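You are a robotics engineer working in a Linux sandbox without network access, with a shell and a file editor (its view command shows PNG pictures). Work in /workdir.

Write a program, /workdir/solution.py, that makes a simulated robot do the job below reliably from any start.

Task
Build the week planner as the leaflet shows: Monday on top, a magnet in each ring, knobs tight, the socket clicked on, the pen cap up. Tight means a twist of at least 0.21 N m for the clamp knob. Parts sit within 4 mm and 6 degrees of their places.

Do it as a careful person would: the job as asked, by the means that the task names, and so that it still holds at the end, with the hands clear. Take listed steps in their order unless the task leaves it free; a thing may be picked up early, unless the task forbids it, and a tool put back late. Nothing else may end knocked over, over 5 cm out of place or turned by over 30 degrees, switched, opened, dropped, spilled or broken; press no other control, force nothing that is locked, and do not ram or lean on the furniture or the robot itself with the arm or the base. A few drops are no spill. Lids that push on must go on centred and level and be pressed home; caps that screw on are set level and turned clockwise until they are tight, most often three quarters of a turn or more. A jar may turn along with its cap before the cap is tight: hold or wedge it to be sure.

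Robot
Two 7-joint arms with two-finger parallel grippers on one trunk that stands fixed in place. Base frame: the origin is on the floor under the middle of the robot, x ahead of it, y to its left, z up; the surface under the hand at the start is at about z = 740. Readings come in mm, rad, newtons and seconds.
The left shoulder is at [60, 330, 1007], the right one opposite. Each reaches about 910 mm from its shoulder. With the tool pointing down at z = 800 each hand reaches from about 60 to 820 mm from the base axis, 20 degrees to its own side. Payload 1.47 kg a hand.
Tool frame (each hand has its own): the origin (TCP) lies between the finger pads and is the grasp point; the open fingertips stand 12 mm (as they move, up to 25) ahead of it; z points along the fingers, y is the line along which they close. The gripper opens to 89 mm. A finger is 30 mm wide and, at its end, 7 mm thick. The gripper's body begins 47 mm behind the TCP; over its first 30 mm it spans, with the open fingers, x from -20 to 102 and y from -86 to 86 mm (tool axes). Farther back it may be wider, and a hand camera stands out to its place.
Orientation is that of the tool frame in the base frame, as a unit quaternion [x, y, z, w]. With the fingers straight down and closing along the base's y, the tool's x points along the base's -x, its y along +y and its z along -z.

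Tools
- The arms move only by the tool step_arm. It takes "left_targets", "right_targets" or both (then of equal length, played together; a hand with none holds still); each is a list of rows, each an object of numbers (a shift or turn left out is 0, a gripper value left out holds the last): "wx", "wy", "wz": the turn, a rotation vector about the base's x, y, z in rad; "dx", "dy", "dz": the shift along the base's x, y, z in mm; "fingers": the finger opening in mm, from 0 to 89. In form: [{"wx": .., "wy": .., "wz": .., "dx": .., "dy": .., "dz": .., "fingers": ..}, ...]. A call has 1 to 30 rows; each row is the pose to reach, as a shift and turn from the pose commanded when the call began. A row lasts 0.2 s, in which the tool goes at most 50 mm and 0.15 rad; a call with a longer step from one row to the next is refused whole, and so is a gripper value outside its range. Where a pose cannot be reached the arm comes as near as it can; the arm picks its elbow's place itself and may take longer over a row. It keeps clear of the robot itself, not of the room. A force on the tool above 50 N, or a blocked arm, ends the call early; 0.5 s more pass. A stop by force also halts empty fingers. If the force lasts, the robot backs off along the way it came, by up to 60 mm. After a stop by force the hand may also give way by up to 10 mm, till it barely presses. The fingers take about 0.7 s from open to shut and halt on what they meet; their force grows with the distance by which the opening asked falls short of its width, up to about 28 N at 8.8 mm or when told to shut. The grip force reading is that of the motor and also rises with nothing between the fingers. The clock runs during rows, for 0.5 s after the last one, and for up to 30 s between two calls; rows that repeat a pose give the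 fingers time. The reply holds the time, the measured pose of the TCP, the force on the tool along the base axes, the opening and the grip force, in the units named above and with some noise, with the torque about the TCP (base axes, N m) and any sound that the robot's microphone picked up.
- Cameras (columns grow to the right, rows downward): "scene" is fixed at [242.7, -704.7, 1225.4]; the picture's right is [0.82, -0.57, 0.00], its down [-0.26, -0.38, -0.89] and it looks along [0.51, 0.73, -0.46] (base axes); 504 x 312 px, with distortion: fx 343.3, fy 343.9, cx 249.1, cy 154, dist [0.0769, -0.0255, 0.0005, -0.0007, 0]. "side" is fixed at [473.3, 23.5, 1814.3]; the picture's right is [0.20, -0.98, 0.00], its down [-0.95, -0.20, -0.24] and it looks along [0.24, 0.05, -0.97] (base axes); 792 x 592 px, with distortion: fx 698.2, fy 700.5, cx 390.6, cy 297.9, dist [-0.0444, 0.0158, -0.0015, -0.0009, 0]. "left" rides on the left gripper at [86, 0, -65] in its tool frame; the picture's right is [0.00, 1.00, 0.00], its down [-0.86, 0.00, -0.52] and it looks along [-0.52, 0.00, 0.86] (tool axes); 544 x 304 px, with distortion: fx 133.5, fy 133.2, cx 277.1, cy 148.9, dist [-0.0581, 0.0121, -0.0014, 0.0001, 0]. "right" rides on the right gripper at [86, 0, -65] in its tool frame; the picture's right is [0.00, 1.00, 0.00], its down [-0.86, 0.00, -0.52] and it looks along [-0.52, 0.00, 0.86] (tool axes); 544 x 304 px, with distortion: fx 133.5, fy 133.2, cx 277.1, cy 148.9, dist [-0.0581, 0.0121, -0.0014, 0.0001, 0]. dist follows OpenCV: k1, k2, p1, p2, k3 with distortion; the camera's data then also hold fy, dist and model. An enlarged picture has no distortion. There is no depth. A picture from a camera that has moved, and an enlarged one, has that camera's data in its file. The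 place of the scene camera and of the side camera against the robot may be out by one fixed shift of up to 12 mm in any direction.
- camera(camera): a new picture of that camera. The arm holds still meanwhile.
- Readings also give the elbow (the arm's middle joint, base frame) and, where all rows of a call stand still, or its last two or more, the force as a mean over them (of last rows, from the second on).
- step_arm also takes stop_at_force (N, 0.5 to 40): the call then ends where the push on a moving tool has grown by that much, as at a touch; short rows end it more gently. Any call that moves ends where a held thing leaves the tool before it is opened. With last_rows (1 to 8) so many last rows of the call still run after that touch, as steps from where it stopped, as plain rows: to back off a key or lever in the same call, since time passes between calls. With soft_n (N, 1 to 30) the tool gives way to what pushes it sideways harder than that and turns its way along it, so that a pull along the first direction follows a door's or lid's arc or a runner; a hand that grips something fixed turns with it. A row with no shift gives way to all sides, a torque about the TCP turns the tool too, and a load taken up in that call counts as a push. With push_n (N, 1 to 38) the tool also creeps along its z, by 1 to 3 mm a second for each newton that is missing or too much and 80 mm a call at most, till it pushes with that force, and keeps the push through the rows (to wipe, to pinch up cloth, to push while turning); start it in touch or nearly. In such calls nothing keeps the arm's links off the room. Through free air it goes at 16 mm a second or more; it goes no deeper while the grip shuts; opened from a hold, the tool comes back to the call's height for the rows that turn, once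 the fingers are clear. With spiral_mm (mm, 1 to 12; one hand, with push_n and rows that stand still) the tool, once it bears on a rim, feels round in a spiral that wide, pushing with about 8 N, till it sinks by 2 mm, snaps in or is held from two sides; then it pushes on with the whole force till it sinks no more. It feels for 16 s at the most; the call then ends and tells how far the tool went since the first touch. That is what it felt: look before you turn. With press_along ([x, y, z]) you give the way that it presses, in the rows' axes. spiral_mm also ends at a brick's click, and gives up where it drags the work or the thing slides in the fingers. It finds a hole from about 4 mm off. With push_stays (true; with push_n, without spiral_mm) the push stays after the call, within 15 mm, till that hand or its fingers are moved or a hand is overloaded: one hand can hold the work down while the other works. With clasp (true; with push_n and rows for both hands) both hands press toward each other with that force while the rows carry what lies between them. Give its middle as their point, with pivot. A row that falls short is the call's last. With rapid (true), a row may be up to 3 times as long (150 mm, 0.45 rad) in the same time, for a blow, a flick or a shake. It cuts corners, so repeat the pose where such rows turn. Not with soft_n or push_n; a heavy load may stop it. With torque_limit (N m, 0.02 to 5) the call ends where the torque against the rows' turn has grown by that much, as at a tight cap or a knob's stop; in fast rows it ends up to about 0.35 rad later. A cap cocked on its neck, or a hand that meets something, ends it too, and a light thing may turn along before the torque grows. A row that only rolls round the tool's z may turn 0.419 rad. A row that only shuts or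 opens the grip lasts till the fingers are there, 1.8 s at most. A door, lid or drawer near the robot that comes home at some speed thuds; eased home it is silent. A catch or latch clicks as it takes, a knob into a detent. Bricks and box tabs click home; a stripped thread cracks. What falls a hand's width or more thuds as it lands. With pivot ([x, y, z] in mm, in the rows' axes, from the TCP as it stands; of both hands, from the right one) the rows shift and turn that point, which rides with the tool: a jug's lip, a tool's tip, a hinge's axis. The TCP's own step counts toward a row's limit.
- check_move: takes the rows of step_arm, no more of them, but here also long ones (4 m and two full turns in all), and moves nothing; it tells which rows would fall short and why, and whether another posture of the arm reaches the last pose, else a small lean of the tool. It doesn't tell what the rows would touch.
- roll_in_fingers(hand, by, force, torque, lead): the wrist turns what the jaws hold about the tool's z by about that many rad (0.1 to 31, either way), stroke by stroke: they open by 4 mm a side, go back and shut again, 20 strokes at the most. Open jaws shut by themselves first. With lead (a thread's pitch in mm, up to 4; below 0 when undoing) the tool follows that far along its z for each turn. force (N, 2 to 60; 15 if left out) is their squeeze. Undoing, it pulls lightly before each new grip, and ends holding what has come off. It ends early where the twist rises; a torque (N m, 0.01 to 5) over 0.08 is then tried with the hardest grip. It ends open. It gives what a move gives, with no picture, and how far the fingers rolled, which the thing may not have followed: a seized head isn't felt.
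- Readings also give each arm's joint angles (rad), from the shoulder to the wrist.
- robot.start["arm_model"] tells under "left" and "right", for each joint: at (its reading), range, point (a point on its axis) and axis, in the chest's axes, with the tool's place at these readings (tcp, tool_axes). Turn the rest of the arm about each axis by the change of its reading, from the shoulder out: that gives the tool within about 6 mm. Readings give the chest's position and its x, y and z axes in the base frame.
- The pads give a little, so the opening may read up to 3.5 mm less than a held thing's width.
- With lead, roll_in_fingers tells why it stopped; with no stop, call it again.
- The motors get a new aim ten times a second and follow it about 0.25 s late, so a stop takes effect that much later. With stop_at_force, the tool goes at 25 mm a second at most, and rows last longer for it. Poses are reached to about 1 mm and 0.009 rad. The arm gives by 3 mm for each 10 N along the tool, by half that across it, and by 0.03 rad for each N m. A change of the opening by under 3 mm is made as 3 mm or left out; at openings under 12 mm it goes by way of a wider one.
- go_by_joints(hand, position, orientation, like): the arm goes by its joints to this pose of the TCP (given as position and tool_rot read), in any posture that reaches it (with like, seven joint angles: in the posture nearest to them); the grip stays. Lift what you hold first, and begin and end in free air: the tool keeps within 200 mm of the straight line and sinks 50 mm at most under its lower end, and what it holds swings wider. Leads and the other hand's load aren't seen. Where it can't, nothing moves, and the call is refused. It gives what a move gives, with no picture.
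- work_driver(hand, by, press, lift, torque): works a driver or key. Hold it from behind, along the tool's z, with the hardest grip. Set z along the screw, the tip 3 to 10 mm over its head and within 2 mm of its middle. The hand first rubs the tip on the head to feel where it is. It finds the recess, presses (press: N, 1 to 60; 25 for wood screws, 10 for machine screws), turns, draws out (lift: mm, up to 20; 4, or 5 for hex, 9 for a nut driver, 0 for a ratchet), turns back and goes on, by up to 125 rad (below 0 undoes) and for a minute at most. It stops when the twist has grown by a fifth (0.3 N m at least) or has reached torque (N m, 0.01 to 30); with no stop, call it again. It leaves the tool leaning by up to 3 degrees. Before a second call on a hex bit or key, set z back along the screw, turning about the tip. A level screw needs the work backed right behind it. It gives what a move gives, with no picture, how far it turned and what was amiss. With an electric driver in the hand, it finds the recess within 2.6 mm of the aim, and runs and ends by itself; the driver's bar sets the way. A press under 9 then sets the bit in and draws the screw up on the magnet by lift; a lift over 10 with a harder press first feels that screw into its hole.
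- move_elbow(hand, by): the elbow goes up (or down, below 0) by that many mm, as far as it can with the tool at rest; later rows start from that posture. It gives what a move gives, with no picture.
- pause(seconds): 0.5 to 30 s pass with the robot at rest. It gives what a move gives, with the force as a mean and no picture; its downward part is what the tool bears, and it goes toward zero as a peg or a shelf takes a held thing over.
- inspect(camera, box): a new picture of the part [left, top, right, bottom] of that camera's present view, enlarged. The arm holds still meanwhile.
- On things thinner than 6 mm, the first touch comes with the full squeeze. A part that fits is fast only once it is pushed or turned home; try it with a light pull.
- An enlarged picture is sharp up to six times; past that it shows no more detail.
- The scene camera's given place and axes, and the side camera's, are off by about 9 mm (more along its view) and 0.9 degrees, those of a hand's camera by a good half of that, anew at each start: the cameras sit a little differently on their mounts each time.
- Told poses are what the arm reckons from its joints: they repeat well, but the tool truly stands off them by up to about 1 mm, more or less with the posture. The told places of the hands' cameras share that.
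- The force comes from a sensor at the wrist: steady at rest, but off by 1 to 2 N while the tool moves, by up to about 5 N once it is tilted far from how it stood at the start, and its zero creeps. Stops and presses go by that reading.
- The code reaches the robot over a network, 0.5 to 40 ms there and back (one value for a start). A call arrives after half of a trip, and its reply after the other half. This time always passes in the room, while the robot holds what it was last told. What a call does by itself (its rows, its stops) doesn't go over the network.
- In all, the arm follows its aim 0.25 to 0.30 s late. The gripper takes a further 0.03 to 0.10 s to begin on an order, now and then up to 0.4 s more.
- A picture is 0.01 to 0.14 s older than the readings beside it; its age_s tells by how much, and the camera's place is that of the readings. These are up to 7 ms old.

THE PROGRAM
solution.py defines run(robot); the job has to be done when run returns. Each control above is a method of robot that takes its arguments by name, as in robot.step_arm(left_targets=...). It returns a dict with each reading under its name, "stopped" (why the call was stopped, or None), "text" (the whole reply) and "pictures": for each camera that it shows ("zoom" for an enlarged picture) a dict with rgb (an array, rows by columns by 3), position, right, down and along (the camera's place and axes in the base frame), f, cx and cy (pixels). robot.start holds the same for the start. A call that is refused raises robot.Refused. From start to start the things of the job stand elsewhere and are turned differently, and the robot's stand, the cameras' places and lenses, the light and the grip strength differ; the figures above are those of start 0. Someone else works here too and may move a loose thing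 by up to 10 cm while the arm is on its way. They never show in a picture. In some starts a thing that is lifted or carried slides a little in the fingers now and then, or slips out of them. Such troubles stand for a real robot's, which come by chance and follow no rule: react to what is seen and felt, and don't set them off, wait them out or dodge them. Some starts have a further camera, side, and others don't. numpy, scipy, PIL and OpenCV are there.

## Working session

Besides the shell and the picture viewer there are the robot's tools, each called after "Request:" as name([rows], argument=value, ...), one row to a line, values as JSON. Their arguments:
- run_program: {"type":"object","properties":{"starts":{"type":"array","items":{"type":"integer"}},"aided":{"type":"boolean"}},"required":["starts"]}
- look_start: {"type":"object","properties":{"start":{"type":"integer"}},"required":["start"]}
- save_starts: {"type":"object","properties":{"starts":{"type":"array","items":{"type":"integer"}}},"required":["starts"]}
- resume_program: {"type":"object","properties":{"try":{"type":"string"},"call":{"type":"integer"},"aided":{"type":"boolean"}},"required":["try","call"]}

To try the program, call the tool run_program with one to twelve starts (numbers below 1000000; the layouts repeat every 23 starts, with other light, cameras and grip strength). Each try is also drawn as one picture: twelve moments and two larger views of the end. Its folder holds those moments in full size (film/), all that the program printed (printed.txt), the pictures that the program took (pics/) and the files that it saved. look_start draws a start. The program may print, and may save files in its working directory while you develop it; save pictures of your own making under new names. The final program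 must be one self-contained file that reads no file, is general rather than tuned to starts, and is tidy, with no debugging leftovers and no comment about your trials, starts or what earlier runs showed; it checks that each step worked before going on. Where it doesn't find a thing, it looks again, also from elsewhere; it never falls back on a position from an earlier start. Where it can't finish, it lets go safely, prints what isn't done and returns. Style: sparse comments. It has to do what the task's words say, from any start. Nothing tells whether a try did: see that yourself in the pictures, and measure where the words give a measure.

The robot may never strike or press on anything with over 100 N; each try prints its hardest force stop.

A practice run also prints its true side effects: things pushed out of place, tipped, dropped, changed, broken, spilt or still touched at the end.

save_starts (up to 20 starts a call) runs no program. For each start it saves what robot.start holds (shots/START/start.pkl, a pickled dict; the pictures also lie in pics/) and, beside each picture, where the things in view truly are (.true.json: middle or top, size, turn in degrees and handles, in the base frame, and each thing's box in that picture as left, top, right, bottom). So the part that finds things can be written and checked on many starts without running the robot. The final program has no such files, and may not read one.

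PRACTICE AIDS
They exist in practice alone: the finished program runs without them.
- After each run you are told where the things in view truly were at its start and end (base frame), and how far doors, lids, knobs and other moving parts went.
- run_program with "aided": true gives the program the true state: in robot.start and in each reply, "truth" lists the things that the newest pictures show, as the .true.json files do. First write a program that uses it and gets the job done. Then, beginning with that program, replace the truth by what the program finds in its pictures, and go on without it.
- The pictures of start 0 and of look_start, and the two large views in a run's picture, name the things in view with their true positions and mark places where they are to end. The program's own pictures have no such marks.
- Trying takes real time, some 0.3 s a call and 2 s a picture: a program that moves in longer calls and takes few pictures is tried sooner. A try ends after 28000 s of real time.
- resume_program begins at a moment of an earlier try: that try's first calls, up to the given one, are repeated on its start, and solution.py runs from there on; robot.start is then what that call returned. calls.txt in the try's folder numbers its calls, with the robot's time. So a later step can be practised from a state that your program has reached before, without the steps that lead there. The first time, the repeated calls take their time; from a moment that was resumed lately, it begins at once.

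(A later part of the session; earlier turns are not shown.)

```bash
cd /workdir && cat src/e_motion.py src/f_survey.py
```

```text
def effort(q, other):
    return 0.4 * np.linalg.norm((q - other) * JOINT_WEIGHTS, axis=-1)


class Part:
    """A thing with a shape, lying loose or riding on a hand or on another part."""

    def __init__(self, name, kind):
        self.name, self.kind, self.shape = name, kind, kind.shape
        self.carrier = self.offset = self.hold = self.looks = None

    @property
    def pose(self):
        if self.carrier is None:
            return self.offset
        return None if self.carrier.pose is None else self.carrier.pose @ self.offset

    @property
    def centre(self):
        return placed(self.pose, self.shape.middle)

    @property
    def boxes(self):
        return self.shape.boxes.at(self.pose)

    def put(self, T, carrier=None):
        self.carrier, self.offset = carrier, T if carrier is None else inverse(carrier.pose) @ T

    def regrip(self, T):
        """Notes that the part sits otherwise in the fingers."""
        self.put(T, self.carrier)
        self.hold = Hold(inverse(self.offset), self.hold.width, 0)

    def rides(self, carrier):
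        return self.carrier is carrier or isinstance(self.carrier, Part) and self.carrier.rides(carrier)


class Room:
    """The robot's latest readings and everything known to stand around it."""

    def __init__(self, robot):
        self.robot, self.readings = robot, dict(robot.start)
        self.parts = []
        self.fixtures = {'table': Boxes.spanning([(470, 1500), (-900, 900), (TABLE - 60, TABLE)]),
                         'trunk': Boxes.spanning([(-120, 130), (-210, 210), (300, 1150)]),
                         'leaflet': Boxes.spanning([(820, 1200), (-400, 400), (TABLE, TABLE + 320)]),
                         'rack': Boxes.spanning([(490, 950), (-600, 600), (TABLE, TABLE + 50)])}
        self.arms = self.left, self.right = Arm(self, 'left'), Arm(self, 'right')

    def call(self, control, **arguments):
        try:
            reply = getattr(self.robot, control)(**arguments)
        except self.robot.Refused as refusal:
            raise Trouble(f'{control} was refused: {refusal}')
        self.readings.update(reply)
        return reply

    def boxes(self, skip=()):
        return Boxes.join(part.boxes for part in self.parts if part.pose is not None and part not in skip)


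class Arm:
    def __init__(self, room, hand):
        start = room.robot.start
        self.room, self.hand, self.side = room, hand, 1 if hand == 'left' else -1
        self.chain = Chain(start['arm_model'][hand], frame(start['chest position'], np.transpose(start['chest axes'])))
        self.lens = lens = start['pictures'][hand]
        axes = Rotation.from_matrix(np.c_[lens['right'], lens['down'], lens['along']]).as_matrix()
        self.mount = inverse(self.pose) @ frame(lens['position'], axes)
        self.white, self.aim = np.ones(3), self.pose

    def reading(self, name):
        return np.array(self.room.readings[f'{self.hand}_{name}'], float)

    @property
    def pose(self):
        return frame(self.reading('position'), Rotation.from_quat(self.reading('tool_rot')).as_matrix())

    @property
    def joints(self):
        return self.reading('joint angles')

    @property
    def width(self):
        return float(np.clip(self.reading('grip_width'), 0, 89))

    @property
    def wrench(self):
        return np.array([self.reading('wrist_force'), self.reading('ft_torque')])

    @property
    def other(self):
        return self.room.right if self is self.room.left else self.room.left

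    @property
    def load(self):
        return [part for part in self.room.parts if part.rides(self)]

    def hand_boxes(self, opening=None):
        """The gripper and what it holds, in the tool frame."""
        held = [part.shape.boxes.at(inverse(self.pose) @ part.pose) for part in self.load]
        return Boxes.join([gripper_boxes(self.width if opening is None else opening)] + held)

    def body(self):
        centres, radii = self.chain.spheres(self.chain.forward(self.joints)[3])
        links = Boxes(centres[0], np.tile(np.eye(3), (len(radii), 1, 1)), np.outer(radii, [0.9] * 3))
        return Boxes.join([links, gripper_boxes(self.width).at(self.pose)])

    def obstacles(self, skip=()):
        return Boxes.join([*self.room.fixtures.values(), self.room.boxes(self.load + list(skip)), self.other.body()])

    def link_room(self, q, obstacles):
        centres, radii = self.chain.spheres(self.chain.forward(q)[3])
        return (obstacles.distances(centres.reshape(-1, 3)).min(0).reshape(len(centres), -1) - radii)[:, 1:].min(1)

    def postures(self, poses, obstacles, count=40):
        """Postures at the first pose from which the tool can run on through the others, and their costs."""
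        q = self.chain.postures(poses[0])
        if not len(q):
            return q, np.zeros(0)
        order = np.argsort(self.chain.discomfort(q))[:1 + len(q) * 3 // 4]
        way = [T for A, B in zip(poses, poses[1:]) for T in between(A, B, 35)]
        trail, good = self.chain.follow(q[order[::1 + len(order) // count]], poses[:1] + way)
        flat, shape = trail.reshape(-1, 7), trail.shape[:2]
        good &= self.link_room(flat, obstacles).reshape(shape).min(1) > 8
        good &= self.chain.agility(flat).reshape(shape).min(1) > (0.045 if way else 0)
        return trail[good, 0], self.chain.discomfort(flat).reshape(shape).max(1)[good]

    def route(self, goal):
        """Postures to pass, by straight lines in joint space, that keep the arm clear on its way to the goal."""
        obstacles, hand, start = self.obstacles(), self.hand_boxes(), self.joints
        ends = self.chain.forward([start, goal])[0]
        slack = [min(hand.at(T).clearance(obstacles), MARGIN) - 4 for T in ends]
        ceiling = max(ends[:, 2, 3].max() + 80, TABLE + 380)
        edge = min(ends[:, 0, 3].min() - 30, 500 if self.load else 330)

        def free(a, b):
            q = np.linspace(a, b, 2 + int(np.sum(np.abs(b - a) * JOINT_WEIGHTS) / 0.035))
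            poses = self.chain.forward(q)[0]
            at = poses[:, :3, 3]
            if at[:, 2].max() > ceiling or at[:, 0].min() < edge or self.link_room(q, obstacles).min() < 5:
                return False
            need = np.min([s + 0.2 * np.linalg.norm(at - T[:3, 3], axis=1) for s, T in zip(slack, ends)], 0)
            return all(hand.at(poses[i]).clearance(obstacles) >= min(need[i], MARGIN)
                       for i in np.argsort(np.arange(len(q)) % 7))

        if free(start, goal):
            return [goal]
        random = np.random.default_rng(int(self.room.readings['t'] * 10))
        trees = [[[start]], [[goal]]]
        for attempt in range(500):
            mine, theirs = trees[attempt % 2], trees[1 - attempt % 2]
            aim = start + (goal - start) * random.uniform(size=7) + random.normal(size=7) * (0.15 + attempt / 600)
            if attempt < 24:
                raised = shifted(ends[attempt % 2], random.normal(size=3) * 30 + Z * (40 + 12 * attempt))
                aim = self.chain.follow(mine[0], between(ends[attempt % 2], raised, 60))[0][0, -1]
            aim = np.clip(aim, *self.chain.limits.T)
            branch = min(mine, key=lambda path: np.linalg.norm((path[-1] - aim) * JOINT_WEIGHTS))
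            if not free(branch[-1], aim):
                continue
            mine.append(branch + [aim])
            for other in sorted(theirs, key=lambda path: np.linalg.norm((path[-1] - aim) * JOINT_WEIGHTS))[:3]:
                if free(aim, other[-1]):
                    path = (mine[-1] + other[::-1])[::-1 if attempt % 2 else 1]
                    stops = [0]
                    while stops[-1] < len(path) - 1:
                        stops.append(next(j for j in range(len(path) - 1, stops[-1], -1)
                                          if j == stops[-1] + 1 or free(path[stops[-1]], path[j])))
                    return [path[i] for i in stops[1:]]
        return None

    def travel(self, T, then=(), like=None, opening=None, avoid=()):
        """Goes to T through free air, in a posture fit for the straight moves that follow."""
        goals, costs = self.postures([T, *then], Boxes.join([self.obstacles(), *avoid]))
        goals = goals[np.argsort(costs + effort(goals, self.joints if like is None else like))]
        for goal in goals[:1 + len(goals) * 2 // 3:1 + len(goals) // 6]:
            stops = self.route(goal)
            if stops and self.hop(stops, T):
                return self.rows([T], opening)
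        raise Trouble(f'the {self.hand} arm has no way to {T[:3, 3].round()}')

    def hop(self, stops, T):
        """Runs through the postures in short hops; tells whether the robot took them all."""
        hops = [q for a, b in zip([self.joints] + stops, stops)
                for q in np.linspace(a, b, 2 + int(np.max(np.abs(b - a) * JOINT_WEIGHTS) / 0.8))[1:]]
        for q, pose in zip(hops, [*self.chain.forward(hops)[0][:-1], T]):
            try:
                reply = self.room.call('go_by_joints', hand=self.hand, position=pose[:3, 3].tolist(), like=q.tolist(),
                                       orientation=Rotation.from_matrix(pose[:3, :3]).as_quat().tolist())
            except Trouble:
                return False
            self.aim = self.pose if reply['stopped'] else pose
            if reply['stopped']:
                raise Trouble(f'the {self.hand} arm was stopped on its way')
        return True

    def rows(self, poses, opening=None, **options):
        rows = []
        for T in poses:
            values = np.r_[T[:3, 3] - self.aim[:3, 3], turn_vector(T[:3, :3] @ self.aim[:3, :3].T)].round(5)
            rows.append(dict(zip(('dx', 'dy', 'dz', 'wx', 'wy', 'wz'), values.tolist())))
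            if opening is not None:
                rows[-1]['fingers'] = float(opening)
        stopped = self.room.call('step_arm', **{f'{self.hand}_targets': rows}, **options)['stopped']
        self.aim = self.pose if stopped else poses[-1]
        return stopped

    def line(self, T, step=25.0, **options):
        """Moves straight to T; tells why it stopped short, if it did."""
        while True:
            poses = between(self.aim, T, step)
            stopped = self.rows(poses[:30], **options)
            if stopped or len(poses) <= 30:
                return stopped

    def shift(self, offset, step=25.0, **options):
        return self.line(shifted(self.aim, offset), step, **options)

    def grip(self, opening):
        self.rows([self.aim] * 2, opening)

    def picture(self, points=None, least=91):
        """An enlarged picture of the region round the points; without points, of the whole view."""
        camera, lens = self.pose @ self.mount, self.lens
        size = np.array(lens['rgb'].shape[1::-1], float)
        low, high = np.zeros(2), size
        if points is not None:
            local = placed(inverse(camera), points)
            flat = local[:, :2] / np.maximum(local[:, 2:], 10)
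            r2 = np.minimum(np.sum(flat ** 2, 1, keepdims=True), 5)
            pixels = flat * (1 + lens['dist'][0] * r2 + lens['dist'][1] * r2 ** 2) * lens['f'] + [lens['cx'], lens['cy']]
            low, high = np.clip(pixels.min(0), 0, size), np.clip(pixels.max(0), 0, size)
            span = size * np.clip(np.max((high - low + 8) / size), least / size[0], 1)
            low = np.clip((low + high - span) / 2, 0, size - span)
            high = low + span
        picture = self.room.call('inspect', camera=self.hand, box=np.r_[low, high].tolist())['pictures']['zoom']
        return View(picture, camera, self.white).block(Boxes.join([gripper_boxes(self.width).at(self.pose), self.other.body()]))

    def calibrate(self):
        """Finds how the camera really sits from pictures of the hand's own fingers over bare table."""
        shots = []
        for opening in (22, 55, 89):
            self.grip(opening)
            corners = [(x, y, 10) for x in (-35, 22) for y in (-64, 64)]
            shots.append((finger_outline(self.width), self.picture(placed(self.pose, corners))))
        for sigma in ((4, 4, 7, 0.6, 0.6, 0.6), (1, 1, 1.5, 0.4, 0.4, 0.4)):
            for _, view in shots:
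                view.pose, view.blockers = self.mount, Boxes.join([])
            fit = Fit(shots, np.eye(4), sigma, axes=self.mount[:3, :3], pivot=self.mount[:3, 3])
            self.mount = inverse(fit.pose) @ self.mount
        return fit.score

    def sees_from(self, T, points, screens):
        """The share of the points that the camera would see with the tool at T."""
        camera = T @ self.mount
        local = placed(inverse(camera), points)
        within = np.all(np.abs(local[:, :2]) < local[:, 2:] * [1.5, 1.0], 1)
        return np.mean(within & ~Boxes.join([screens, gripper_boxes(89).at(T).only(np.arange(13))]).hide(points, camera[:3, 3], 0))


# ---------------------------------------------------------------- finding things

class Map:
    """Views laid out as seen from straight above."""
    CELL = 2.0
    XS, YS = np.arange(420, 1160, CELL), np.arange(-720, 720, CELL)

    def __init__(self, views):
        self.views, self.masks = views, []
        for view in views:
            pixels = np.stack(np.meshgrid(*(np.arange(2, size, 4) for size in view.size)), -1)
            clear = view.sees(view.on_level(pixels.reshape(-1, 2), TABLE + 45)).reshape(pixels.shape[:2])
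            self.masks.append(cv2.resize(clear.astype(np.float32), tuple(view.size.tolist())))

    def tone(self, colour, z=TABLE):
        points = np.stack(np.broadcast_arrays(self.XS[:, None], self.YS, z), -1)
        total, weights = 0, 1e-9
        for view, mask in zip(self.views, self.masks):
            pixels, sight = view.project(points), view.eye - points
            weight = sample(mask, pixels) * view.inside(pixels) * view.f ** 2 * (sight[..., 2] / np.sum(sight ** 2, 2)) ** 4
            weight = weight * 1e6
            total, weights = total + weight * sample(view.tone(colour), pixels), weights + weight
        return (total / weights).astype(np.float32)

    def where(self, cells):
        """From columns and rows to x and y."""
        return np.asarray(cells, float)[..., ::-1] * self.CELL + [self.XS[0], self.YS[0]]

    def largest(self, mask):
        """The places of the cells in the mask's largest patch."""
        count, labels, stats, _ = cv2.connectedComponentsWithStats(mask.astype(np.uint8))
        cells = np.argwhere(labels == 1 + stats[1:, cv2.CC_STAT_AREA].argmax()) if count > 1 else np.zeros((0, 2))
        return self.where(cells[:, ::-1])

    def table_edge(self):
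        band = self.tone('table')[:, np.abs(self.YS) < 450] > 0.5
        return float(np.median(self.XS[band.argmax(0)][band.any(0)]))

    def leaflet(self):
        """The boxes that the leaflet stands in, leaning back from its front edge."""
        cells = self.largest((self.tone('light') > 0.5) & (self.XS[:, None] > 790) & (np.abs(self.YS) < 560))
        if len(cells) < 1000:
            return Boxes.join([])
        front = cells[np.unique(cells[:, 1], return_index=True)[1]]
        lines = [np.polyfit(*pair.T[::-1], 1) for pair in map(np.array, itertools.combinations(front[::9], 2))]
        edge = max((front[np.abs(np.polyval(line, front[:, 1]) - front[:, 0]) < 3] for line in lines
                    if abs(line[0]) < 0.6), key=len)
        (_, a), (_, b), line = edge[0], edge[-1], np.polyfit(edge[:, 1], edge[:, 0], 1)
        T = frame((np.polyval(line, (a + b) / 2), (a + b) / 2, TABLE), about(Z, -np.degrees(np.arctan(line[0]))))
        half = (b - a) / T[0, 0] / 2 + 8
        return Boxes.spanning([[(0.3 * z - 6, 300), (-half, half), (z, z + 80)] for z in range(0, 320, 80)]).at(T)

    def rack(self, edge):
        """The box round the low wooden rack that the strips stand in."""
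        wood = ((self.tone('wood', TABLE + 4) > 0.5) & (self.XS[:, None] > edge + 10)).astype(np.uint8)
        wood = cv2.morphologyEx(wood, cv2.MORPH_OPEN, np.ones((3, 3)))
        cells = self.largest(cv2.morphologyEx(wood, cv2.MORPH_CLOSE, np.ones((15, 15))))
        if len(cells) < 500:
            return Boxes.join([])
        (x, y), (length, width), yaw = cv2.minAreaRect(cells.astype(np.float32))
        limits = [(-length / 2 - 3, length / 2 + 3), (-width / 2 - 3, width / 2 + 3), (0, 17)]
        return Boxes.spanning(limits).at(frame((x, y, TABLE), about(Z, yaw)))

    def guesses(self, kind, up, allowed, count):
        """Poses, with their merits, at which a part with this side up would cover a patch of its colour."""
        corners = placed(kind.resting(up), kind.shape.corners)
        length, width = np.ptp(corners[:, :2], axis=0) / 2
        top = corners[:, 2].max() if width < 40 else TABLE + PLATE_TOP
        tone = self.tone(kind.colour, top) * allowed
        column, row, columns, rows = cv2.boundingRect(cv2.medianBlur((tone > 0.4).astype(np.uint8), 3))
        if not rows:
            return []
        tone, disc = tone[row:row + rows, column:column + columns], kind.round and abs(up[2]) > 0.5
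        steps = np.arange(-(np.hypot(length, width) + 8) // self.CELL, 0) * self.CELL
        x, y = np.meshgrid(*[np.r_[steps, 0, -steps[::-1]]] * 2, indexing='ij')
        best, yaws = np.zeros_like(tone), np.zeros_like(tone)
        for yaw in [0] if disc else np.arange(-90, 90, np.clip(25 * width / length, 2.5, 10) if width < 40 else 4):
            u, v, _ = np.tensordot(about(Z, -yaw), [x, y, 0 * x], 1)
            outside = np.hypot(x, y) - width if disc else np.maximum(np.abs(u) - length, np.abs(v) - width)
            inner, rim = outside < 0, (outside > 1.5) & (outside < 7)
            kernel = (inner / inner.sum() - 0.7 * rim / rim.sum()).astype(np.float32)
            match = cv2.filter2D(tone, -1, kernel, borderType=cv2.BORDER_CONSTANT)
            yaws[match > best], best = yaw, np.maximum(best, match)
        found = []
        while len(found) < count and best.max() > 0.22:
            i, j = np.unravel_index(best.argmax(), best.shape)
            found.append((best[i, j], kind.resting(up, *self.where((j + column, i + row)), yaws[i, j])))
            cv2.ellipse(best, (int(j), int(i)), (int(width / 2 + 4), int(length / 2)), -float(yaws[i, j]), 0, 360, 0, -1)
        return found


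class Sighting:
    """A part's pose as fitted to the views, and how well they bear it out."""

    def __init__(self, kind, guess, views, sigma, axes=np.eye(3), pivot=None):
        self.kind, self.views, self.frame = kind, views, (axes, pivot)
        self.mirrors = kind.shiny and placed(guess, kind.shape.middle)[2] > TABLE + 30
        self.fit = Fit([(kind.shape, view) for view in views], guess, sigma, not self.mirrors and kind.colour, axes, pivot)
        self.pose, self.quality, self.mismatch, self.marks = self.fit.pose, self.fit.score, 0.3, 0
        if not self.mirrors:
            self.quality *= min(1.0, 0.25 + 1.25 * kind.fill(self.pose, views))
            self.mismatch, self.marks = kind.mismatch(self.pose, views)

    def or_slid(self, sigma):
        """Tries a long part shifted along its length to where its colour ends."""
        pose = self.kind.slid(self.pose, self.views[0]) if self.kind.slender and not self.mirrors else self.pose
        other = Sighting(self.kind, pose, self.views, sigma, *self.frame) if gap(pose, self.pose)[0] > 3 else self
        return other if other.quality > self.quality + 0.1 else self

    def best_lookalike(self, sigma, bias=0.04):
        """Tries the part turned over and round; the present pose stays unless another is clearly better."""
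        others = [Sighting(self.kind, self.pose @ flip, self.views, sigma) for flip in self.kind.lookalikes[1:]]
        return max([self] + others, key=lambda s: s.quality - 0.6 * s.mismatch + bias * (s is self))
```

```bash
cd /workdir && cat src/g_plan.py src/i_job.py probes/p17.py
```

```text
# ---------------------------------------------------------------- planning how to hold things

HOVER = 60.0


def backed(tool, distance=HOVER):
    return shifted(tool, -distance * tool[:3, 2])


class Spot:
    """Where a part is met: the poses that serve equally, the straight way out and the holds that suit."""

    def __init__(self, poses, lift=45 * Z, suits=lambda hold: True, loose=False):
        self.poses, self.lift, self.suits, self.loose, self.known = poses, lift, suits, loose, {}

    def way_out(self, tool):
        """Where the empty hand goes: back along its fingers, or up out of a deep seat."""
        return shifted(tool, self.lift) if np.linalg.norm(self.lift) > 62 and tool[2, 2] < -0.8 else backed(tool)


class Berth:
    """One arm's way to take or leave a part at a spot with one hold."""

    def __init__(self, arm, hold, spot, pose, grasp, opening, postures, costs):
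        self.arm, self.hold, self.spot, self.pose, self.grasp, self.opening = arm, hold, spot, pose, grasp, opening
        self.postures, self.costs, self.cost = postures, costs, costs.min() + hold.cost / 2


class Leg:
    """A carry by one arm from one berth to another."""

    def __init__(self, take, leave):
        costs = (take.costs[:, None] + leave.costs + effort(take.postures[:, None], leave.postures)
                 + 0.5 * effort(take.postures, take.arm.joints)[:, None])
        self.take, self.leave, self.cost = take, leave, costs.min() + take.hold.cost
        self.like = take.postures[costs.min(1).argmin()]


def total_cost(legs):
    return sum(leg.cost for leg in legs)


class Planner:
    """Finds holds, and stops on the way, with which a part gets from where it is to where it belongs."""

    def __init__(self, room, part, ignore=()):
        self.room, self.part = room, part
        self.holds = sorted(part.kind.holds, key=lambda hold: hold.cost)
        skip = [other for other in room.parts if other is part or other.rides(part) or other in ignore]
        self.obstacles = Boxes.join([*room.fixtures.values(), room.boxes(skip)])

    def opening(self, hold, tool, spot):
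        """The widest opening with which the hand comes and goes untouched, and the room that it has."""
        shut = gripper_boxes(hold.width)
        if any(shut.at(shifted(tool, spot.lift * s)).clearance(self.obstacles, 5) < 1 for s in (0, 0.3, 0.6, 1)):
            return None, 0
        for spare in (20, 13, 8):
            opening = min(hold.width + spare, 89)
            hand = gripper_boxes(opening)
            way = (spot.way_out(tool) - tool)[:3, 3]
            room = min(hand.at(shifted(tool, s * way)).clearance(self.obstacles, 9) for s in (0, 0.2, 0.5, 1))
            if room > 1 + spare / 8:
                return opening, min(room, spare / 2)
        return None, 0

    def berth(self, arm, hold, spot):
        """The cheapest way for this arm to meet the part at the spot with this hold, if there is any."""
        if (arm, hold) not in spot.known:
            grasps = [hold.tool, *hold.leans * spot.loose] if spot.suits(hold) else []
            found = (self.berth_with(arm, hold, spot, grasp) for grasp in grasps)
            spot.known[arm, hold] = next(filter(None, found), None)
        return spot.known[arm, hold]

    def berth_with(self, arm, hold, spot, grasp):
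        tools = [pose @ grasp for pose in spot.poses]
        stretch = np.array([np.linalg.norm(backed(tool, 247)[:3, 3] - arm.chain.points[1]) for tool in tools])
        found, tried = [], 0
        for i in np.argsort(np.abs(stretch - 470)):
            tool = tools[i]
            if stretch[i] > 715 or tool[2, 2] > 0.3 or len(found) > 2 or tried > 5:
                continue
            opening, room = self.opening(hold, tool, spot)
            if opening is not None:
                tried += 1
                postures, costs = arm.postures([tool, shifted(tool, spot.lift), spot.way_out(tool)], self.obstacles, 10)
                if len(costs):
                    costs += 2 / (room + 1) + (grasp is not hold.tool)
                    found.append(Berth(arm, hold, spot, spot.poses[i], grasp, opening, postures, costs))
        return min(found, key=lambda berth: berth.cost, default=None)

    def berths(self, spot, limit=30):
        """For each arm, the berths at the spot with the best holds."""
        return [berth for arm in self.room.arms
                for berth in itertools.islice(filter(None, (self.berth(arm, h, spot) for h in self.holds)), limit)]

    def direct(self, start, end, choices=None, enough=6):
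        """The cheapest single carry from start to end, as a list of one leg or none."""
        found = []
        first, second = (start, end) if len(start.poses) < len(end.poses) else (end, start)
        for hold, arm in choices or itertools.product(self.holds, self.room.arms):
            if len(found) >= enough and hold.cost > found[-1].take.hold.cost + 0.01 or len(found) >= 3 * enough:
                break
            if end.suits(hold) and self.berth(arm, hold, first) and self.berth(arm, hold, second):
                found.append(Leg(self.berth(arm, hold, start), self.berth(arm, hold, end)))
        return sorted(found, key=lambda leg: leg.cost)[:1]

    def relay(self, start, stops, end):
        """Two carries, with a new hold taken at one of the stops."""
        choices = [[(b.hold, b.arm) for b in sorted(self.berths(spot), key=lambda b: b.hold.cost)] for spot in (start, end)]
        found = []
        for stop in stops if all(choices) else ():
            legs = self.direct(start, stop, choices[0], 3)
            legs += self.direct(stop, end, choices[1], 3) if legs else []
            found += [legs] * (len(legs) == 2)
            if len(found) >= 4:
                break
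        return min(found, key=total_cost, default=[])

    def handover(self, start, end):
        """Two carries, with the part passed from hand to hand."""
        pairs = [(a, b) for a in self.berths(start) for b in self.berths(end) if a.arm is not b.arm]
        found = []
        for a, b in sorted(pairs, key=lambda pair: pair[0].cost + pair[1].cost):
            tools = [a.hold.tool, b.hold.tool]
            hands = [Boxes.join(gripper_boxes(c.hold.width + 20).at(backed(c.hold.tool, s)) for s in (0, HOVER)) for c in (a, b)]
            span = backed(tools[0], 200)[:3, 3] - backed(tools[1], 200)[:3, 3]
            if np.linalg.norm(span) < 220 or hands[0].clearance(hands[1]) < 16:
                continue
            middle = (tools[0][:3, 3] + tools[1][:3, 3]) / 2
            for ahead, at in (((0.5, 0, -1), (590, 0, TABLE + 170)), ((1, 0, -0.5), (590, 0, TABLE + 200)),
                              ((0.5, 0, -1), (520, 0, TABLE + 290)), ((1, 0, -0.5), (580, 0, TABLE + 340))):
                R = Rotation.align_vectors([a.arm.side * Y, unit(np.array(ahead, float))],
                                           [unit(span), tools[0][:3, 2] + tools[1][:3, 2]])[0].as_matrix()
                spot = Spot([frame(at - R @ middle, R)], 0 * Z)
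                if self.part.shape.boxes.at(spot.poses[0]).clearance(self.obstacles) > 25:
                    give, take = self.berth(a.arm, a.hold, spot), self.berth(b.arm, b.hold, spot)
                    if give and take:
                        found.append([Leg(a, give), Leg(take, b)])
                        break
            if len(found) >= 6:
                break
        return min(found, key=total_cost, default=[])


# ---------------------------------------------------------------- the job

class Job(Handler):
    def __init__(self, robot):
        super().__init__(Room(robot))
        self.base, self.rail = Part('base', base_kind()), Part('head rail', rail_kind())
        self.posts = self.several('post', post_kind(), 2)
        self.strips = [Part(f'{day} strip', strip_kind(colour)) for day, colour in DAYS.items()]
        self.knobs, self.magnets = self.several('knob', knob_kind(), 2), self.several('magnet', magnet_kind(), 5)
        self.eraser, self.socket = Part('eraser', eraser_kind()), Part('socket', socket_kind())
        self.pen = Part('pen', pen_kind())
        self.rings = {}
        self.room.parts = [self.base, self.rail, *self.posts, *self.strips, self.pen, self.socket, *self.magnets,
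                           self.eraser, *self.knobs]

    @staticmethod
    def several(name, kind, count):
        return [Part(name, kind) for _ in range(count)]

    def place_base(self):
        """Draws the base near and squares it, so that both hands reach all of the finished planner."""
        base = self.base
        small = [*self.magnets, *self.knobs, self.socket, self.eraser]
        fixed = Boxes.join([self.room.boxes([base, *small]), self.room.fixtures['rack'], self.room.fixtures['leaflet']])
        zone = Boxes.spanning([(-140, 140), (-66, 60), (0, 40)])

        def in_the_way(T):
            return [part for part in small if part.pose is not None and zone.at(T).clearance(part.boxes) < 10]

        def cost(T):
            squeeze = 30 - base.shape.boxes.at(T).clearance(fixed)
            return len(in_the_way(T)) + (T[0, 3] - 600) / 30 + abs(T[1, 3]) / 80 + (squeeze / 12) ** 2

        goal = min((frame((x, y, TABLE), about(Z, -90)) for x in range(600, 651, 10) for y in range(-20, 130, 8)), key=cost)
        self.reserved = Boxes.spanning([(-150, 150), (-75, 200), (0, 40)]).at(goal)
        for part in in_the_way(goal):
            self.move_aside(part)
        self.set_down(base, self.bring(base, Spot([goal], 35 * Z)))

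    def site(self, x, y, z, R=np.eye(3)):
        return self.base.pose @ frame((x, y, z), R)

    def fit_in(self, part, goal, depth, **options):
        if any(gap(part.pose, goal @ spin) < (2.5, 0) and gap(part.pose, goal @ spin)[1] < 3 for spin in part.kind.spins):
            return part.put(part.pose, self.base)
        berth = self.insert(part, goal, depth, **options)
        self.let_go(part, berth, self.base)
        self.confirm(berth.arm.other, part)

    def stand_post(self, side):
        post = max((post for post in self.posts if not post.rides(self.base)), key=lambda p: p.centre[1])
        self.fit_in(post, self.site(side * HOLE_X, RIDGE_Y, POST_FOOT, about(Z, 90 + 90 * side)), RIDGE_TOP - POST_FOOT)

    def slide_strip(self, level):
        height = RIDGE_TOP + level * STRIP_HEIGHT
        self.fit_in(self.strips[level], self.site(0, RIDGE_Y, height), POST_FOOT + POST_BODY - height)

    def lay_rail(self):
        self.fit_in(self.rail, self.site(0, RIDGE_Y, POST_FOOT + POST_BODY), POST_LENGTH - POST_BODY)

    def find_rings(self):
        """Looks at the planner from the front for where the rings are printed."""
        arm, faces = self.room.left, [placed(strip.pose, strip.kind.inner[:20]) for strip in self.strips]
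        self.make_way(arm.other, self.base.centre)
        self.watch(arm, np.vstack(faces), self.base.pose[:3, 1], self.strips)
        view = self.view_on_site(arm, None, np.vstack([grown(strip, strip.pose, 15) for strip in self.strips]))
        places = np.arange(-85, 85, 0.5)
        for level, strip in enumerate(self.strips):
            def light(radius):
                ring = circle(radius, 0)[:, [0, 2, 1]] + [0, -3, STRIP_HEIGHT / 2]
                points = placed(strip.pose, ring + np.outer(places, X)[:, None])
                return sample(view.image, view.project(points)).sum(2)

            contrast = np.percentile(np.minimum(light(10), light(14)) / light(12), 25, axis=1)
            if contrast.max() < 1.05:
                raise Trouble(f'the ring on the {strip.name} is not to be seen')
            self.rings[level] = strip.pose @ frame((places[contrast.argmax()], -3, STRIP_HEIGHT / 2), about(X, 90))
            say('ring', places[contrast.argmax()], contrast.max(), np.median(contrast))

    def stick_magnet(self, level):
        goal = self.rings[level]
        magnet = min((m for m in self.magnets if not m.rides(self.base)), key=lambda m: np.linalg.norm(m.centre - goal[:3, 3]))
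        berth = self.bring(magnet, Spot([goal @ spin for spin in magnet.kind.spins], 35 * goal[:3, 2]))
        arm = berth.arm
        view = self.view_on_site(arm, magnet, placed(goal, circle(60, 0)))
        magnet.regrip(view.pose @ inverse(arm.pose @ arm.mount) @ magnet.pose)
        if self.lower(magnet, berth.pose, 0, 1.2) > 4:
            raise Trouble('something keeps the magnet off its ring')
        self.let_go(magnet, berth, self.base)
        self.confirm(arm, magnet)
import json
def main(robot):
    cfg = json.load(open('/workdir/cfg.json'))
    job = make_job(robot, cfg.get('resume')); N = int(os.getcwd().split('start')[-1])
    for line in cfg['steps']:
        try: exec(line, dict(globals(), job=job, N=N))
        except Exception:
            say('CRASH', ' | '.join(l.strip() for l in traceback.format_exc().split('\n') if '~~' not in l and '^^' not in l)[-400:]); job.recover()
def knob_test(job, side):
    knob = min((k for k in job.knobs if not k.rides(job.base)), key=lambda k: k.centre[0])
    goal = job.site(side * STUD_X, RIDGE_Y, 213)
    berth = job.insert(knob, goal, 14, suits=lambda hold: hold.tool[2, 2] < -0.999, slack=20)
    job.park(berth.arm.other)
    arm = berth.arm
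    for i in range(4):
        r = job.room.call('roll_in_fingers', hand=arm.hand, by=10, torque=0.3, lead=1.25)
        say(xyz(inverse(goal) @ arm.pose), arm.wrench.ravel(), arm.width, arm.joints)
    arm.aim = arm.pose; job.let_go(knob, berth, job.base); job.confirm(arm, knob)
def socket_test(job):
    goal = job.site(*SOCKET_STUD, 16)
    berth = job.insert(job.socket, goal, 8, slack=9); arm = berth.arm; rest = arm.wrench
    for n in (15, 38):
        r = job.room.call('step_arm', **{arm.hand + '_targets': [{}] * 10}, push_n=n, spiral_mm=3, press_along=[0, 0, -1])
        say('press', xyz(inverse(berth.pose) @ job.socket.pose).round(1), (arm.wrench - rest).ravel().round(1))
        arm.aim = arm.pose
    job.let_go(job.socket, berth, job.base); job.confirm(arm.other, job.socket)
def ghost(job):
    job.room.fixtures['ghost'] = Boxes.spanning([(-110, 110), (17, 23), (40, 190)]).at(job.base.pose)
```

```bash
cd /workdir && cat src/h_handling.py
```

```text
# ---------------------------------------------------------------- looking, taking and setting down

STATIONS = (('left', 600, 340), ('right', 610, -300), ('right', 600, 30))
SPARE_STATIONS = (('left', 520, 560), ('right', 520, -540), ('left', 540, 120), ('right', 690, -380))
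TRIES = 6
ABOVE_RIM = 25.0
SEARCH = ((0, 0), (0, 1.8), (0, -1.8), (1.8, 0), (-1.8, 0), (0, 3.5), (0, -3.5))
RELAY_POINTS = ((540, 0), (540, -200), (540, 200), (620, -480), (620, 520))


def grown(part, T, margin):
    low, high = part.shape.low - margin, part.shape.high + margin
    return placed(T, list(itertools.product(*zip(low, high))))


class Handler:
    """Keeps track of the parts and moves them about."""

    def __init__(self, room):
        self.room, self.edge, self.reserved = room, None, Boxes.join([])

    def start(self):
        for arm in self.room.arms:
            for x, y in ((600, 330), (640, 470), (680, 200)):
                arm.travel(frame((x, y * arm.side, TABLE + 250), tool_axes(0, 30)))
                if arm.calibrate() > 0.6:
                    break
            else:
                raise Trouble(f'the {arm.hand} camera does not show its fingers clearly')
            view = arm.picture()
            ground = np.array([(x, y, TABLE) for x in range(520, 860, 8) for y in range(-560, 560, 8)])
            arm.white = np.median(view.values(view.image, ground[view.sees(ground)]), 0) / TABLE_COLOUR
        self.survey()

    def overview(self, stations):
        views = []
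        for hand, x, y in stations:
            arm = getattr(self.room, hand)
            try:
                self.make_way(arm.other, np.array([x, y, TABLE + 280]))
                arm.travel(frame((x, y, TABLE + 280), tool_axes(0, 30)), opening=89)
            except Trouble:
                continue
            tall = self.room.boxes([part for part in self.room.parts if part.carrier is None])
            for near, far in ((x - 110, x + 220), (x + 190, x + 520)):
                view = arm.picture([(near, y - 290, TABLE), (far, y + 290, TABLE)])
                views.append(view.block(Boxes.join([view.blockers, tall])))
        return views

    def survey(self):
        """Finds the loose parts that are not where they were, from further stations if need be."""
        views = self.overview(STATIONS)
        if self.edge is None:
            chart = Map(views)
            self.edge = chart.table_edge()
            self.room.fixtures.update(leaflet=chart.leaflet(), rack=chart.rack(self.edge))
        loose = [part for part in self.room.parts if part.carrier is None]
        former = {part: part.pose for part in loose}
        for part in loose:
            if part.pose is not None and self.gone(part, views):
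                part.put(None)
        if not self.identify(loose, former, views):
            self.identify(loose, former, views + self.overview(SPARE_STATIONS))
        if self.room.parts[0].pose is None:
            self.room.parts[0].put(former[self.room.parts[0]])

    def gone(self, part, views):
        sighting = self.sight(part.kind, part.pose, views)
        return sighting.fit.count > 10 and (sighting.quality < 0.25 or gap(sighting.pose, part.pose)[0] > 7)

    def identify(self, parts, former, views):
        """Looks for those of the parts whose places are unknown; tells whether all were found."""
        chart = Map(views)
        ground = np.stack(np.broadcast_arrays(chart.XS[:, None], chart.YS, TABLE + 1), -1)
        behind = self.room.fixtures['leaflet'].distances(ground.reshape(-1, 3)).min(0, initial=99) < 1
        allowed = ~behind.reshape(ground.shape[:2]) & (ground[..., 0] > self.edge) & (np.abs(ground[..., 1]) < 650)
        for kind in dict.fromkeys(part.kind for part in parts if part.pose is None):
            alike = [part for part in self.room.parts if part.kind is kind]
            guesses = [guess for up in kind.ups for guess in chart.guesses(kind, up, allowed, len(alike) + 2)]
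            sightings = [(merit, self.sight(kind, self.supported(kind, T), views)) for merit, T in guesses]
            for merit, sighting in sorted(sightings, key=lambda s: -s[0] / 2 - s[1].quality):
                part = next((part for part in alike if part.pose is None), None)
                free = self.room.boxes().clearance(kind.shape.boxes.at(sighting.pose)) > -5
                if part and free and merit / 2 + sighting.quality > 0.53:
                    likely = frame(R=about(Z, -90)) if former[part] is None else former[part]
                    pose = min((sighting.pose @ flip for flip in kind.lookalikes), key=lambda T: gap(T, likely)[1])
                    sigma = (4, 4, 0.5, 0, 0, 2)
                    part.put(Sighting(kind, pose, sighting.views, sigma).best_lookalike(sigma).pose)
        return all(part.pose is not None for part in parts)

    def supported(self, kind, T):
        """A pose on the table, raised if it lies in the rack."""
        in_rack = self.room.fixtures['rack'].distances(placed(T, [kind.shape.middle])).min(initial=9) < 1
        return shifted(T, in_rack * RACK_FLOOR * Z)

    @staticmethod
    def sight(kind, T, views):
        corners = placed(T, kind.shape.corners[::3])

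        def sharpness(view):
            return view.sees(corners).mean() ** 3 * view.f / np.sum((view.eye - corners.mean(0)) ** 2)

        return Sighting(kind, T, sorted(views, key=sharpness)[-2:], (5, 5, 1, 0, 0, 4))

    def make_way(self, arm, point, distance=330):
        """Sends an idle arm off to its own side if it is near the point."""
        if not arm.load and (arm.body().distances(point[None]).min() < distance - 120 or arm.pose[1, 3] * arm.side < 200):
            self.park(arm)

    def park(self, arm):
        arm.travel(frame((430, 520 * arm.side, TABLE + 270), tool_axes(0, 20)))

    def view_of(self, arm, part, margin=12, points=None):
        view = arm.picture(grown(part, part.pose, margin) if points is None else points)
        view.shade = 0.4
        return view.block(Boxes.join([view.blockers, self.room.boxes([part]), self.room.fixtures['rack']]))

    def look_at(self, arm, part):
        """Measures a part where it lies or is held; fails if it is no longer there."""
        view, kind, held = self.view_of(arm, part, 18), part.kind, isinstance(part.carrier, Arm)
        sigma = (1.5, 1.5, 1.5, 0.5, 0.5, 0.5) if held else (4, 4, 1, 0.2, 0.2, 3)
        sighting = Sighting(kind, part.pose, [view], sigma).or_slid(sigma)
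        if held and sighting.quality < 0.45:
            return
        if sighting.quality < 0.3:
            raise Trouble(f'the {part.name} is not where it was')
        doubtful = sighting.marks and sighting.mismatch > 0.3
        best = sighting.best_lookalike(np.array(sigma) / 2, 0.15) if doubtful else sighting
        part.put(best.pose, part.carrier)
        if best is not sighting:
            raise Trouble(f'the {part.name} lies another way round')

    def look_in_hand(self, arm, part):
        """Follows how the part slides in the fingers by comparing looks; fails if it has slipped out."""
        if arm.width < part.hold.width - 4.5 or arm.width < 2:
            part.put(None)
            raise Trouble(f'the {part.name} has slipped out')
        tool, views, kind = arm.pose, [self.view_of(arm, part)], part.kind
        grasp = tool[:3, :3], tool[:3, 3]
        if part.looks is None:
            sighting = Sighting(kind, part.pose, views, (1.5, 0.3, 0.7, 0.2, 0.4, 0.3), *grasp)
            across = tool[:3, 0] @ (placed(sighting.pose, part.shape.middle) - part.centre)
            part.put(shifted(part.pose, across * tool[:3, 0] * (not kind.slender)), arm)
            part.looks = inverse(tool) @ sighting.pose
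            return
        former, wide = tool @ part.looks, (3, 0.2, 3, 0.2, 3, 0.2)
        same = Sighting(kind, former, views, (0.5, 0.2, 0.5, 0.2, 0.3, 0.2), *grasp)
        moved = Sighting(kind, former, views, wide, *grasp).or_slid(wide)
        if moved.quality > max(same.quality + 0.15, 0.4):
            part.regrip(moved.pose @ inverse(former) @ part.pose)
            part.looks = inverse(tool) @ moved.pose

    def watch(self, arm, points, line, skip, avoid=()):
        """Takes a free hand to where its camera sees the points, as nearly along the line as may be."""
        centre, distance = (points.min(0) + points.max(0)) / 2, 150 + 0.35 * np.linalg.norm(np.ptp(points, axis=0))
        screens = Boxes.join([arm.other.body(), self.room.boxes(skip)])
        obstacles, hand, stands = Boxes.join([arm.obstacles(), *avoid]), gripper_boxes(89), []
        for yaw, dip, lean, far in itertools.product(range(-100, 101, 20), (12, 27, 45), (15, 35), (1, 1.3)):
            sight, R = about(Z, yaw) @ about(Y, dip) @ X, tool_axes(yaw, 121 - dip - lean)
            T = frame(centre - far * distance * sight - R @ arm.mount[:3, 3], R)
            stands.append((-abs(sight @ line) - 1.5 * arm.sees_from(T, points, screens) + far / 3 + yaw * arm.side / 900, T))
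        for _, T in sorted(stands, key=lambda stand: stand[0]):
            if hand.at(T).clearance(obstacles) > 25 and arm.postures([T], obstacles, 10)[1].min(initial=99) < 5:
                return arm.travel(T, opening=89, avoid=avoid)
        raise Trouble(f'the {arm.hand} hand has nowhere to watch from')

    def view_on_site(self, arm, part, points):
        """A view of the part whose camera pose is trued up by what it shows of the planner so far."""
        base, built = self.room.parts[0], Shape(2.5)
        for other in self.room.parts:
            if other is base or other.rides(base) and other is not part:
                built.include(other.shape, inverse(base.pose) @ other.pose)
        view = arm.picture(points)
        hands, view.shade = view.blockers, 0.4
        loose = self.room.boxes([other for other in self.room.parts if other is base or other.rides(base) and other is not part])
        fit = Fit([(built.done(), view.block(Boxes.join([hands, loose])))], base.pose, (2, 2, 2, 0.3, 0.3, 0.4), pivot=points.mean(0))
        if fit.score < 0.48:
            raise Trouble('the base is not where it was')
        view.pose = base.pose @ inverse(fit.pose) @ view.pose
        return view.block(Boxes.join([hands, self.room.boxes([part])]))

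    def line_up(self, part, seat):
        """Measures with the other hand's camera how a held part stands to the rim of its seat."""
        tool, kind = part.carrier.pose, part.kind
        ends = grown(part, seat, 20)
        view = self.view_on_site(part.carrier.other, part, np.vstack([grown(part, part.pose, 15), ends, ends - 20 * Z]))
        sigma, grasp = (3, 0.5, 3, 0.3, 2, 0.3), (tool[:3, :3], tool[:3, 3])
        best = Sighting(kind, part.pose, [view], sigma, *grasp).or_slid(sigma)
        for angle in (8, -8, 16, -16, 24, -24):
            if best.quality < 0.4:
                other = Sighting(kind, turned(part.pose, about(tool[:3, 1], angle), tool[:3, 3]), [view], sigma, *grasp)
                best = other if other.quality > max(best.quality + 0.1, 0.4) else best
        if best.marks and best.mismatch > 0.3:
            best = best.best_lookalike(np.array(sigma) / 4, 0.15)
        change = gap(best.pose, part.pose)
        if best.quality > 0.3:
            part.regrip(best.pose)
            part.looks = None
        return best.quality <= 0.3 or change[0] < 8 and change[1] < 5

    def confirm(self, arm, part):
        """Checks that a part sits where it was put."""
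        sigma = (2, 2, 2, 1, 1, 1)
        sighting = Sighting(part.kind, part.pose, [self.view_on_site(arm, part, grown(part, part.pose, 30))], sigma)
        if sighting.quality < 0.25 or np.linalg.norm(placed(sighting.pose, part.shape.middle) - part.centre) > 4:
            part.put(part.pose)
            raise Trouble(f'the {part.name} is not in its place')

    def take(self, part, leg):
        berth, giver = leg.take, part.carrier
        arm, hold = berth.arm, berth.hold
        if not isinstance(giver, Arm):
            part.put(berth.pose, giver)
            self.make_way(arm.other, part.centre)
        tool = part.pose @ berth.grasp
        arm.travel(backed(tool), [tool, shifted(tool, berth.spot.lift)], leg.like, berth.opening)
        self.look_at(arm, part)
        tool = part.pose @ berth.grasp
        if arm.line(backed(tool, 35)) or arm.line(tool, 5, stop_at_force=8):
            arm.line(backed(tool))
            raise Trouble(f'something is in the way of the {part.name}')
        arm.grip(max(hold.width - 12, 0))
        if not max(hold.width - 4.5, 2) < arm.width < hold.width + 2.5:
            arm.grip(berth.opening)
            arm.line(backed(tool))
            raise Trouble(f'the {part.name} is not between the fingers')
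        part.put(arm.pose @ inverse(hold.tool), arm)
        part.hold, part.looks = hold, None
        self.look_in_hand(arm, part)
        if isinstance(giver, Arm):
            giver.grip(min(giver.width + 16, 89))
            giver.line(backed(giver.aim))
            self.park(giver)
        else:
            arm.shift(berth.spot.lift, 15)
        self.look_in_hand(arm, part)

    def carry(self, part, berth):
        """Brings the held part to where its straight way into the spot begins."""
        arm = berth.arm
        tool = berth.pose @ inverse(part.offset)
        self.make_way(arm.other, tool[:3, 3])
        arm.travel(shifted(tool, berth.spot.lift), [tool, berth.spot.way_out(tool)])
        self.look_in_hand(arm, part)

    def bring(self, part, goal):
        """Carries the part to just before the goal, changing the hold on the way if need be."""
        if isinstance(part.carrier, Arm):
            berth = Planner(self.room, part).berth(part.carrier, part.hold, goal)
            if berth:
                self.carry(part, berth)
                return berth
            self.put_away(part.carrier, part)
        for _ in range(4):
            planner, start = Planner(self.room, part), self.here(part)
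            legs = planner.direct(start, goal)
            if not legs and part.kind.slender:
                legs = planner.handover(start, goal)
            if legs:
                for leg in legs:
                    self.take(part, leg)
                    self.carry(part, leg.leave)
                return legs[-1].leave
            if not planner.berths(start, 1):
                self.clear_round(part)
                continue
            stops = self.free_spots(part, RELAY_POINTS, part.kind.ups, (0, 90, 180, 270)[:1 if part.kind.round else 4])
            legs = planner.relay(start, stops, goal)
            if not legs:
                break
            self.take(part, legs[0])
            self.carry(part, legs[0].leave)
            self.set_down(part, legs[0].leave)
        raise Trouble(f'there is no way to bring the {part.name} to its place')

    def attempt(self, step, *arguments):
        """Runs a step; after a mishap it frees the hands, looks round again and repeats it."""
        for _ in range(TRIES - 1):
            try:
                return step(*arguments)
            except Trouble:
                self.recover()
        return step(*arguments)

    def recover(self):
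        for arm in self.room.arms:
            for part in [part for part in self.room.parts if part.carrier is arm]:
                self.put_away(arm, part)
        self.survey()

    def put_away(self, arm, part):
        """Sets a held part down wherever its hold allows."""
        if arm.width < max(part.hold.width - 4.5, 2):
            return part.put(None)
        planner, kind = Planner(self.room, part), part.kind
        near = [np.clip(part.centre[:2], (0, -450), (620, 450)), *RELAY_POINTS]
        for spot in self.free_spots(part, near, kind.ups, (0, 90, 45, 135)):
            for poses in (spot.poses, [T @ flip for T in spot.poses for flip in kind.lookalikes]):
                berth = planner.berth(arm, part.hold, Spot(poses))
                if berth:
                    self.carry(part, berth)
                    return self.set_down(part, berth)
        raise Trouble(f'there is no room to put the {part.name} down')

    def insert(self, part, goal, depth, suits=lambda hold: True, press=5.0, slack=3.0):
        """Brings a part over a seat of this depth and lowers it in; where it catches on the rim, it tries round about."""
        spot, offsets = Spot([goal @ spin for spin in part.kind.spins], (depth + ABOVE_RIM) * Z, suits), list(SEARCH)
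        for _ in range(3):
            berth = self.bring(part, spot)
            arm, goal, rim = berth.arm, berth.pose, shifted(berth.pose, depth * Z)
            lowered = arm.body().at(frame(-spot.lift))
            points = np.vstack([placed(T, part.kind.inner[:30]) for T in (part.pose, rim, goal)])
            self.watch(arm.other, points, arm.pose[:3, 1], [part], [lowered, lowered.at(frame(-HOVER * arm.pose[:3, 2]))])
            aside = unit(np.cross(Z, arm.pose[:3, 1]))
            while offsets and self.line_up(part, rim):
                across, along = offsets.pop(0)
                if self.lower(part, shifted(goal, across * aside + along * np.cross(aside, Z)), depth, press) < slack:
                    return berth
                arm.shift((goal[2, 3] - part.pose[2, 3]) * Z + spot.lift, 8)
            if not offsets:
                break
        raise Trouble(f'the {part.name} does not go in')

    @staticmethod
    def lower(part, goal, depth, press):
        """Moves a held part to its seat in small steps, giving way sideways, till it bears; tells what is left to go."""
        arm, tool, up = part.carrier, goal @ inverse(part.offset), goal[:3, 2]
        arm.line(shifted(tool, (depth + ABOVE_RIM) * up), 10)
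        arm.line(shifted(tool, (depth + 4) * up), 5, stop_at_force=5)
        arm.shift(0 * up)
        rest, height, nudges = arm.wrench, depth + 3, 0
        while height > -6:
            stopped = arm.line(shifted(tool, height * up), 4, stop_at_force=press + 3)
            force, torque = arm.wrench - rest
            push, reached = force @ up, (part.pose - goal)[:3, 3] @ up
            side = force - push * up
            if reached > 4.5 and (stopped or push > 3.5 or abs(torque @ tool[:3, 1]) > 0.25 and push > 1.2):
                if np.linalg.norm(side) < 0.5 or nudges == 4:
                    break
                tool, height, nudges = shifted(tool, 0.8 * unit(side)), reached - 0.3, nudges + 1
            elif stopped or push > press:
                break
            else:
                tool = shifted(tool, 0.2 * (side - np.clip(side, -0.6, 0.6)))
                height -= 1 if height > depth - 6 or height < 4.5 else min(height - 4, 10)
        return (part.pose - goal)[:3, 3] @ up

    def clear_round(self, part):
        """Moves aside the neighbour that keeps the fingers off the part."""
        loose = [other for other in self.room.parts[1:] if other.carrier is None and other.pose is not None]
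        for other in sorted(loose, key=lambda p: p.boxes.clearance(part.boxes, 99))[:4]:
            if other is not part and Planner(self.room, part, [other]).berths(self.here(part), 1):
                return self.move_aside(other, part.boxes)
        raise Trouble(f'the {part.name} is out of reach')

    def move_aside(self, part, away_from=None):
        planner, start = Planner(self.room, part), self.here(part)
        up = max(part.kind.ups, key=lambda v: abs(v @ part.pose[2, :3]))
        up = up * np.sign(up @ part.pose[2, :3])
        yaw = heading(part.pose[:3, :3] @ part.kind.resting(up)[0, :3])
        near = [np.clip(part.centre[:2], (0, -450), (620, 450)), *RELAY_POINTS]
        for spot in self.free_spots(part, near, [up], [yaw], away_from):
            for leg in planner.direct(start, spot):
                self.take(part, leg)
                self.carry(part, leg.leave)
                return self.set_down(part, leg.leave)
        raise Trouble(f'the {part.name} cannot be moved aside')

    def let_go(self, part, berth, carrier=None):
        arm = berth.arm
        part.put(berth.pose, carrier)
        arm.grip(berth.opening)
        arm.line(berth.spot.way_out(arm.aim), 20)

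    def set_down(self, part, berth):
        arm = berth.arm
        tool = berth.pose @ inverse(part.offset)
        arm.line(shifted(tool, 5 * Z), 15)
        arm.line(shifted(tool, -1.5 * Z), 1, stop_at_force=6)
        self.let_go(part, berth)
        self.look_at(arm, part)

    def free_spots(self, part, near, ups, yaws, away_from=None):
        """Clear places on the table, nearest first to each of the given points in turn."""
        taken = Boxes.join([self.room.boxes([part]), self.reserved, self.room.fixtures['leaflet'],
                            self.room.fixtures['rack'], away_from or self.reserved])
        grid = np.array([(x, y) for x in np.arange(self.edge + 40, 800, 20) for y in range(-560, 580, 20)])
        for (up, yaw), point in itertools.product(itertools.product(ups, yaws), near):
            for x, y in grid[np.argsort(np.linalg.norm(grid - point, axis=1))[:250]]:
                T = part.kind.resting(up, x, y, yaw)
                if placed(T, part.shape.corners)[:, 0].min() > self.edge + 22 and part.shape.boxes.at(T).clearance(taken) > 27:
                    yield Spot([T @ spin for spin in part.kind.spins])
                    break

    def here(self, part):
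        """The spot where a part lies, with a lift that takes it out of any seat."""
        others = self.room.boxes([other for other in self.room.parts if other is part or other.rides(part)])
        lift = next((z for z in range(45, 200, 15) if part.boxes.at(frame(z * Z)).clearance(others) > 1), 45)
        return Spot([part.pose @ spin for spin in part.kind.spins], (lift + 10 * (lift > 45)) * Z, loose=True)
```

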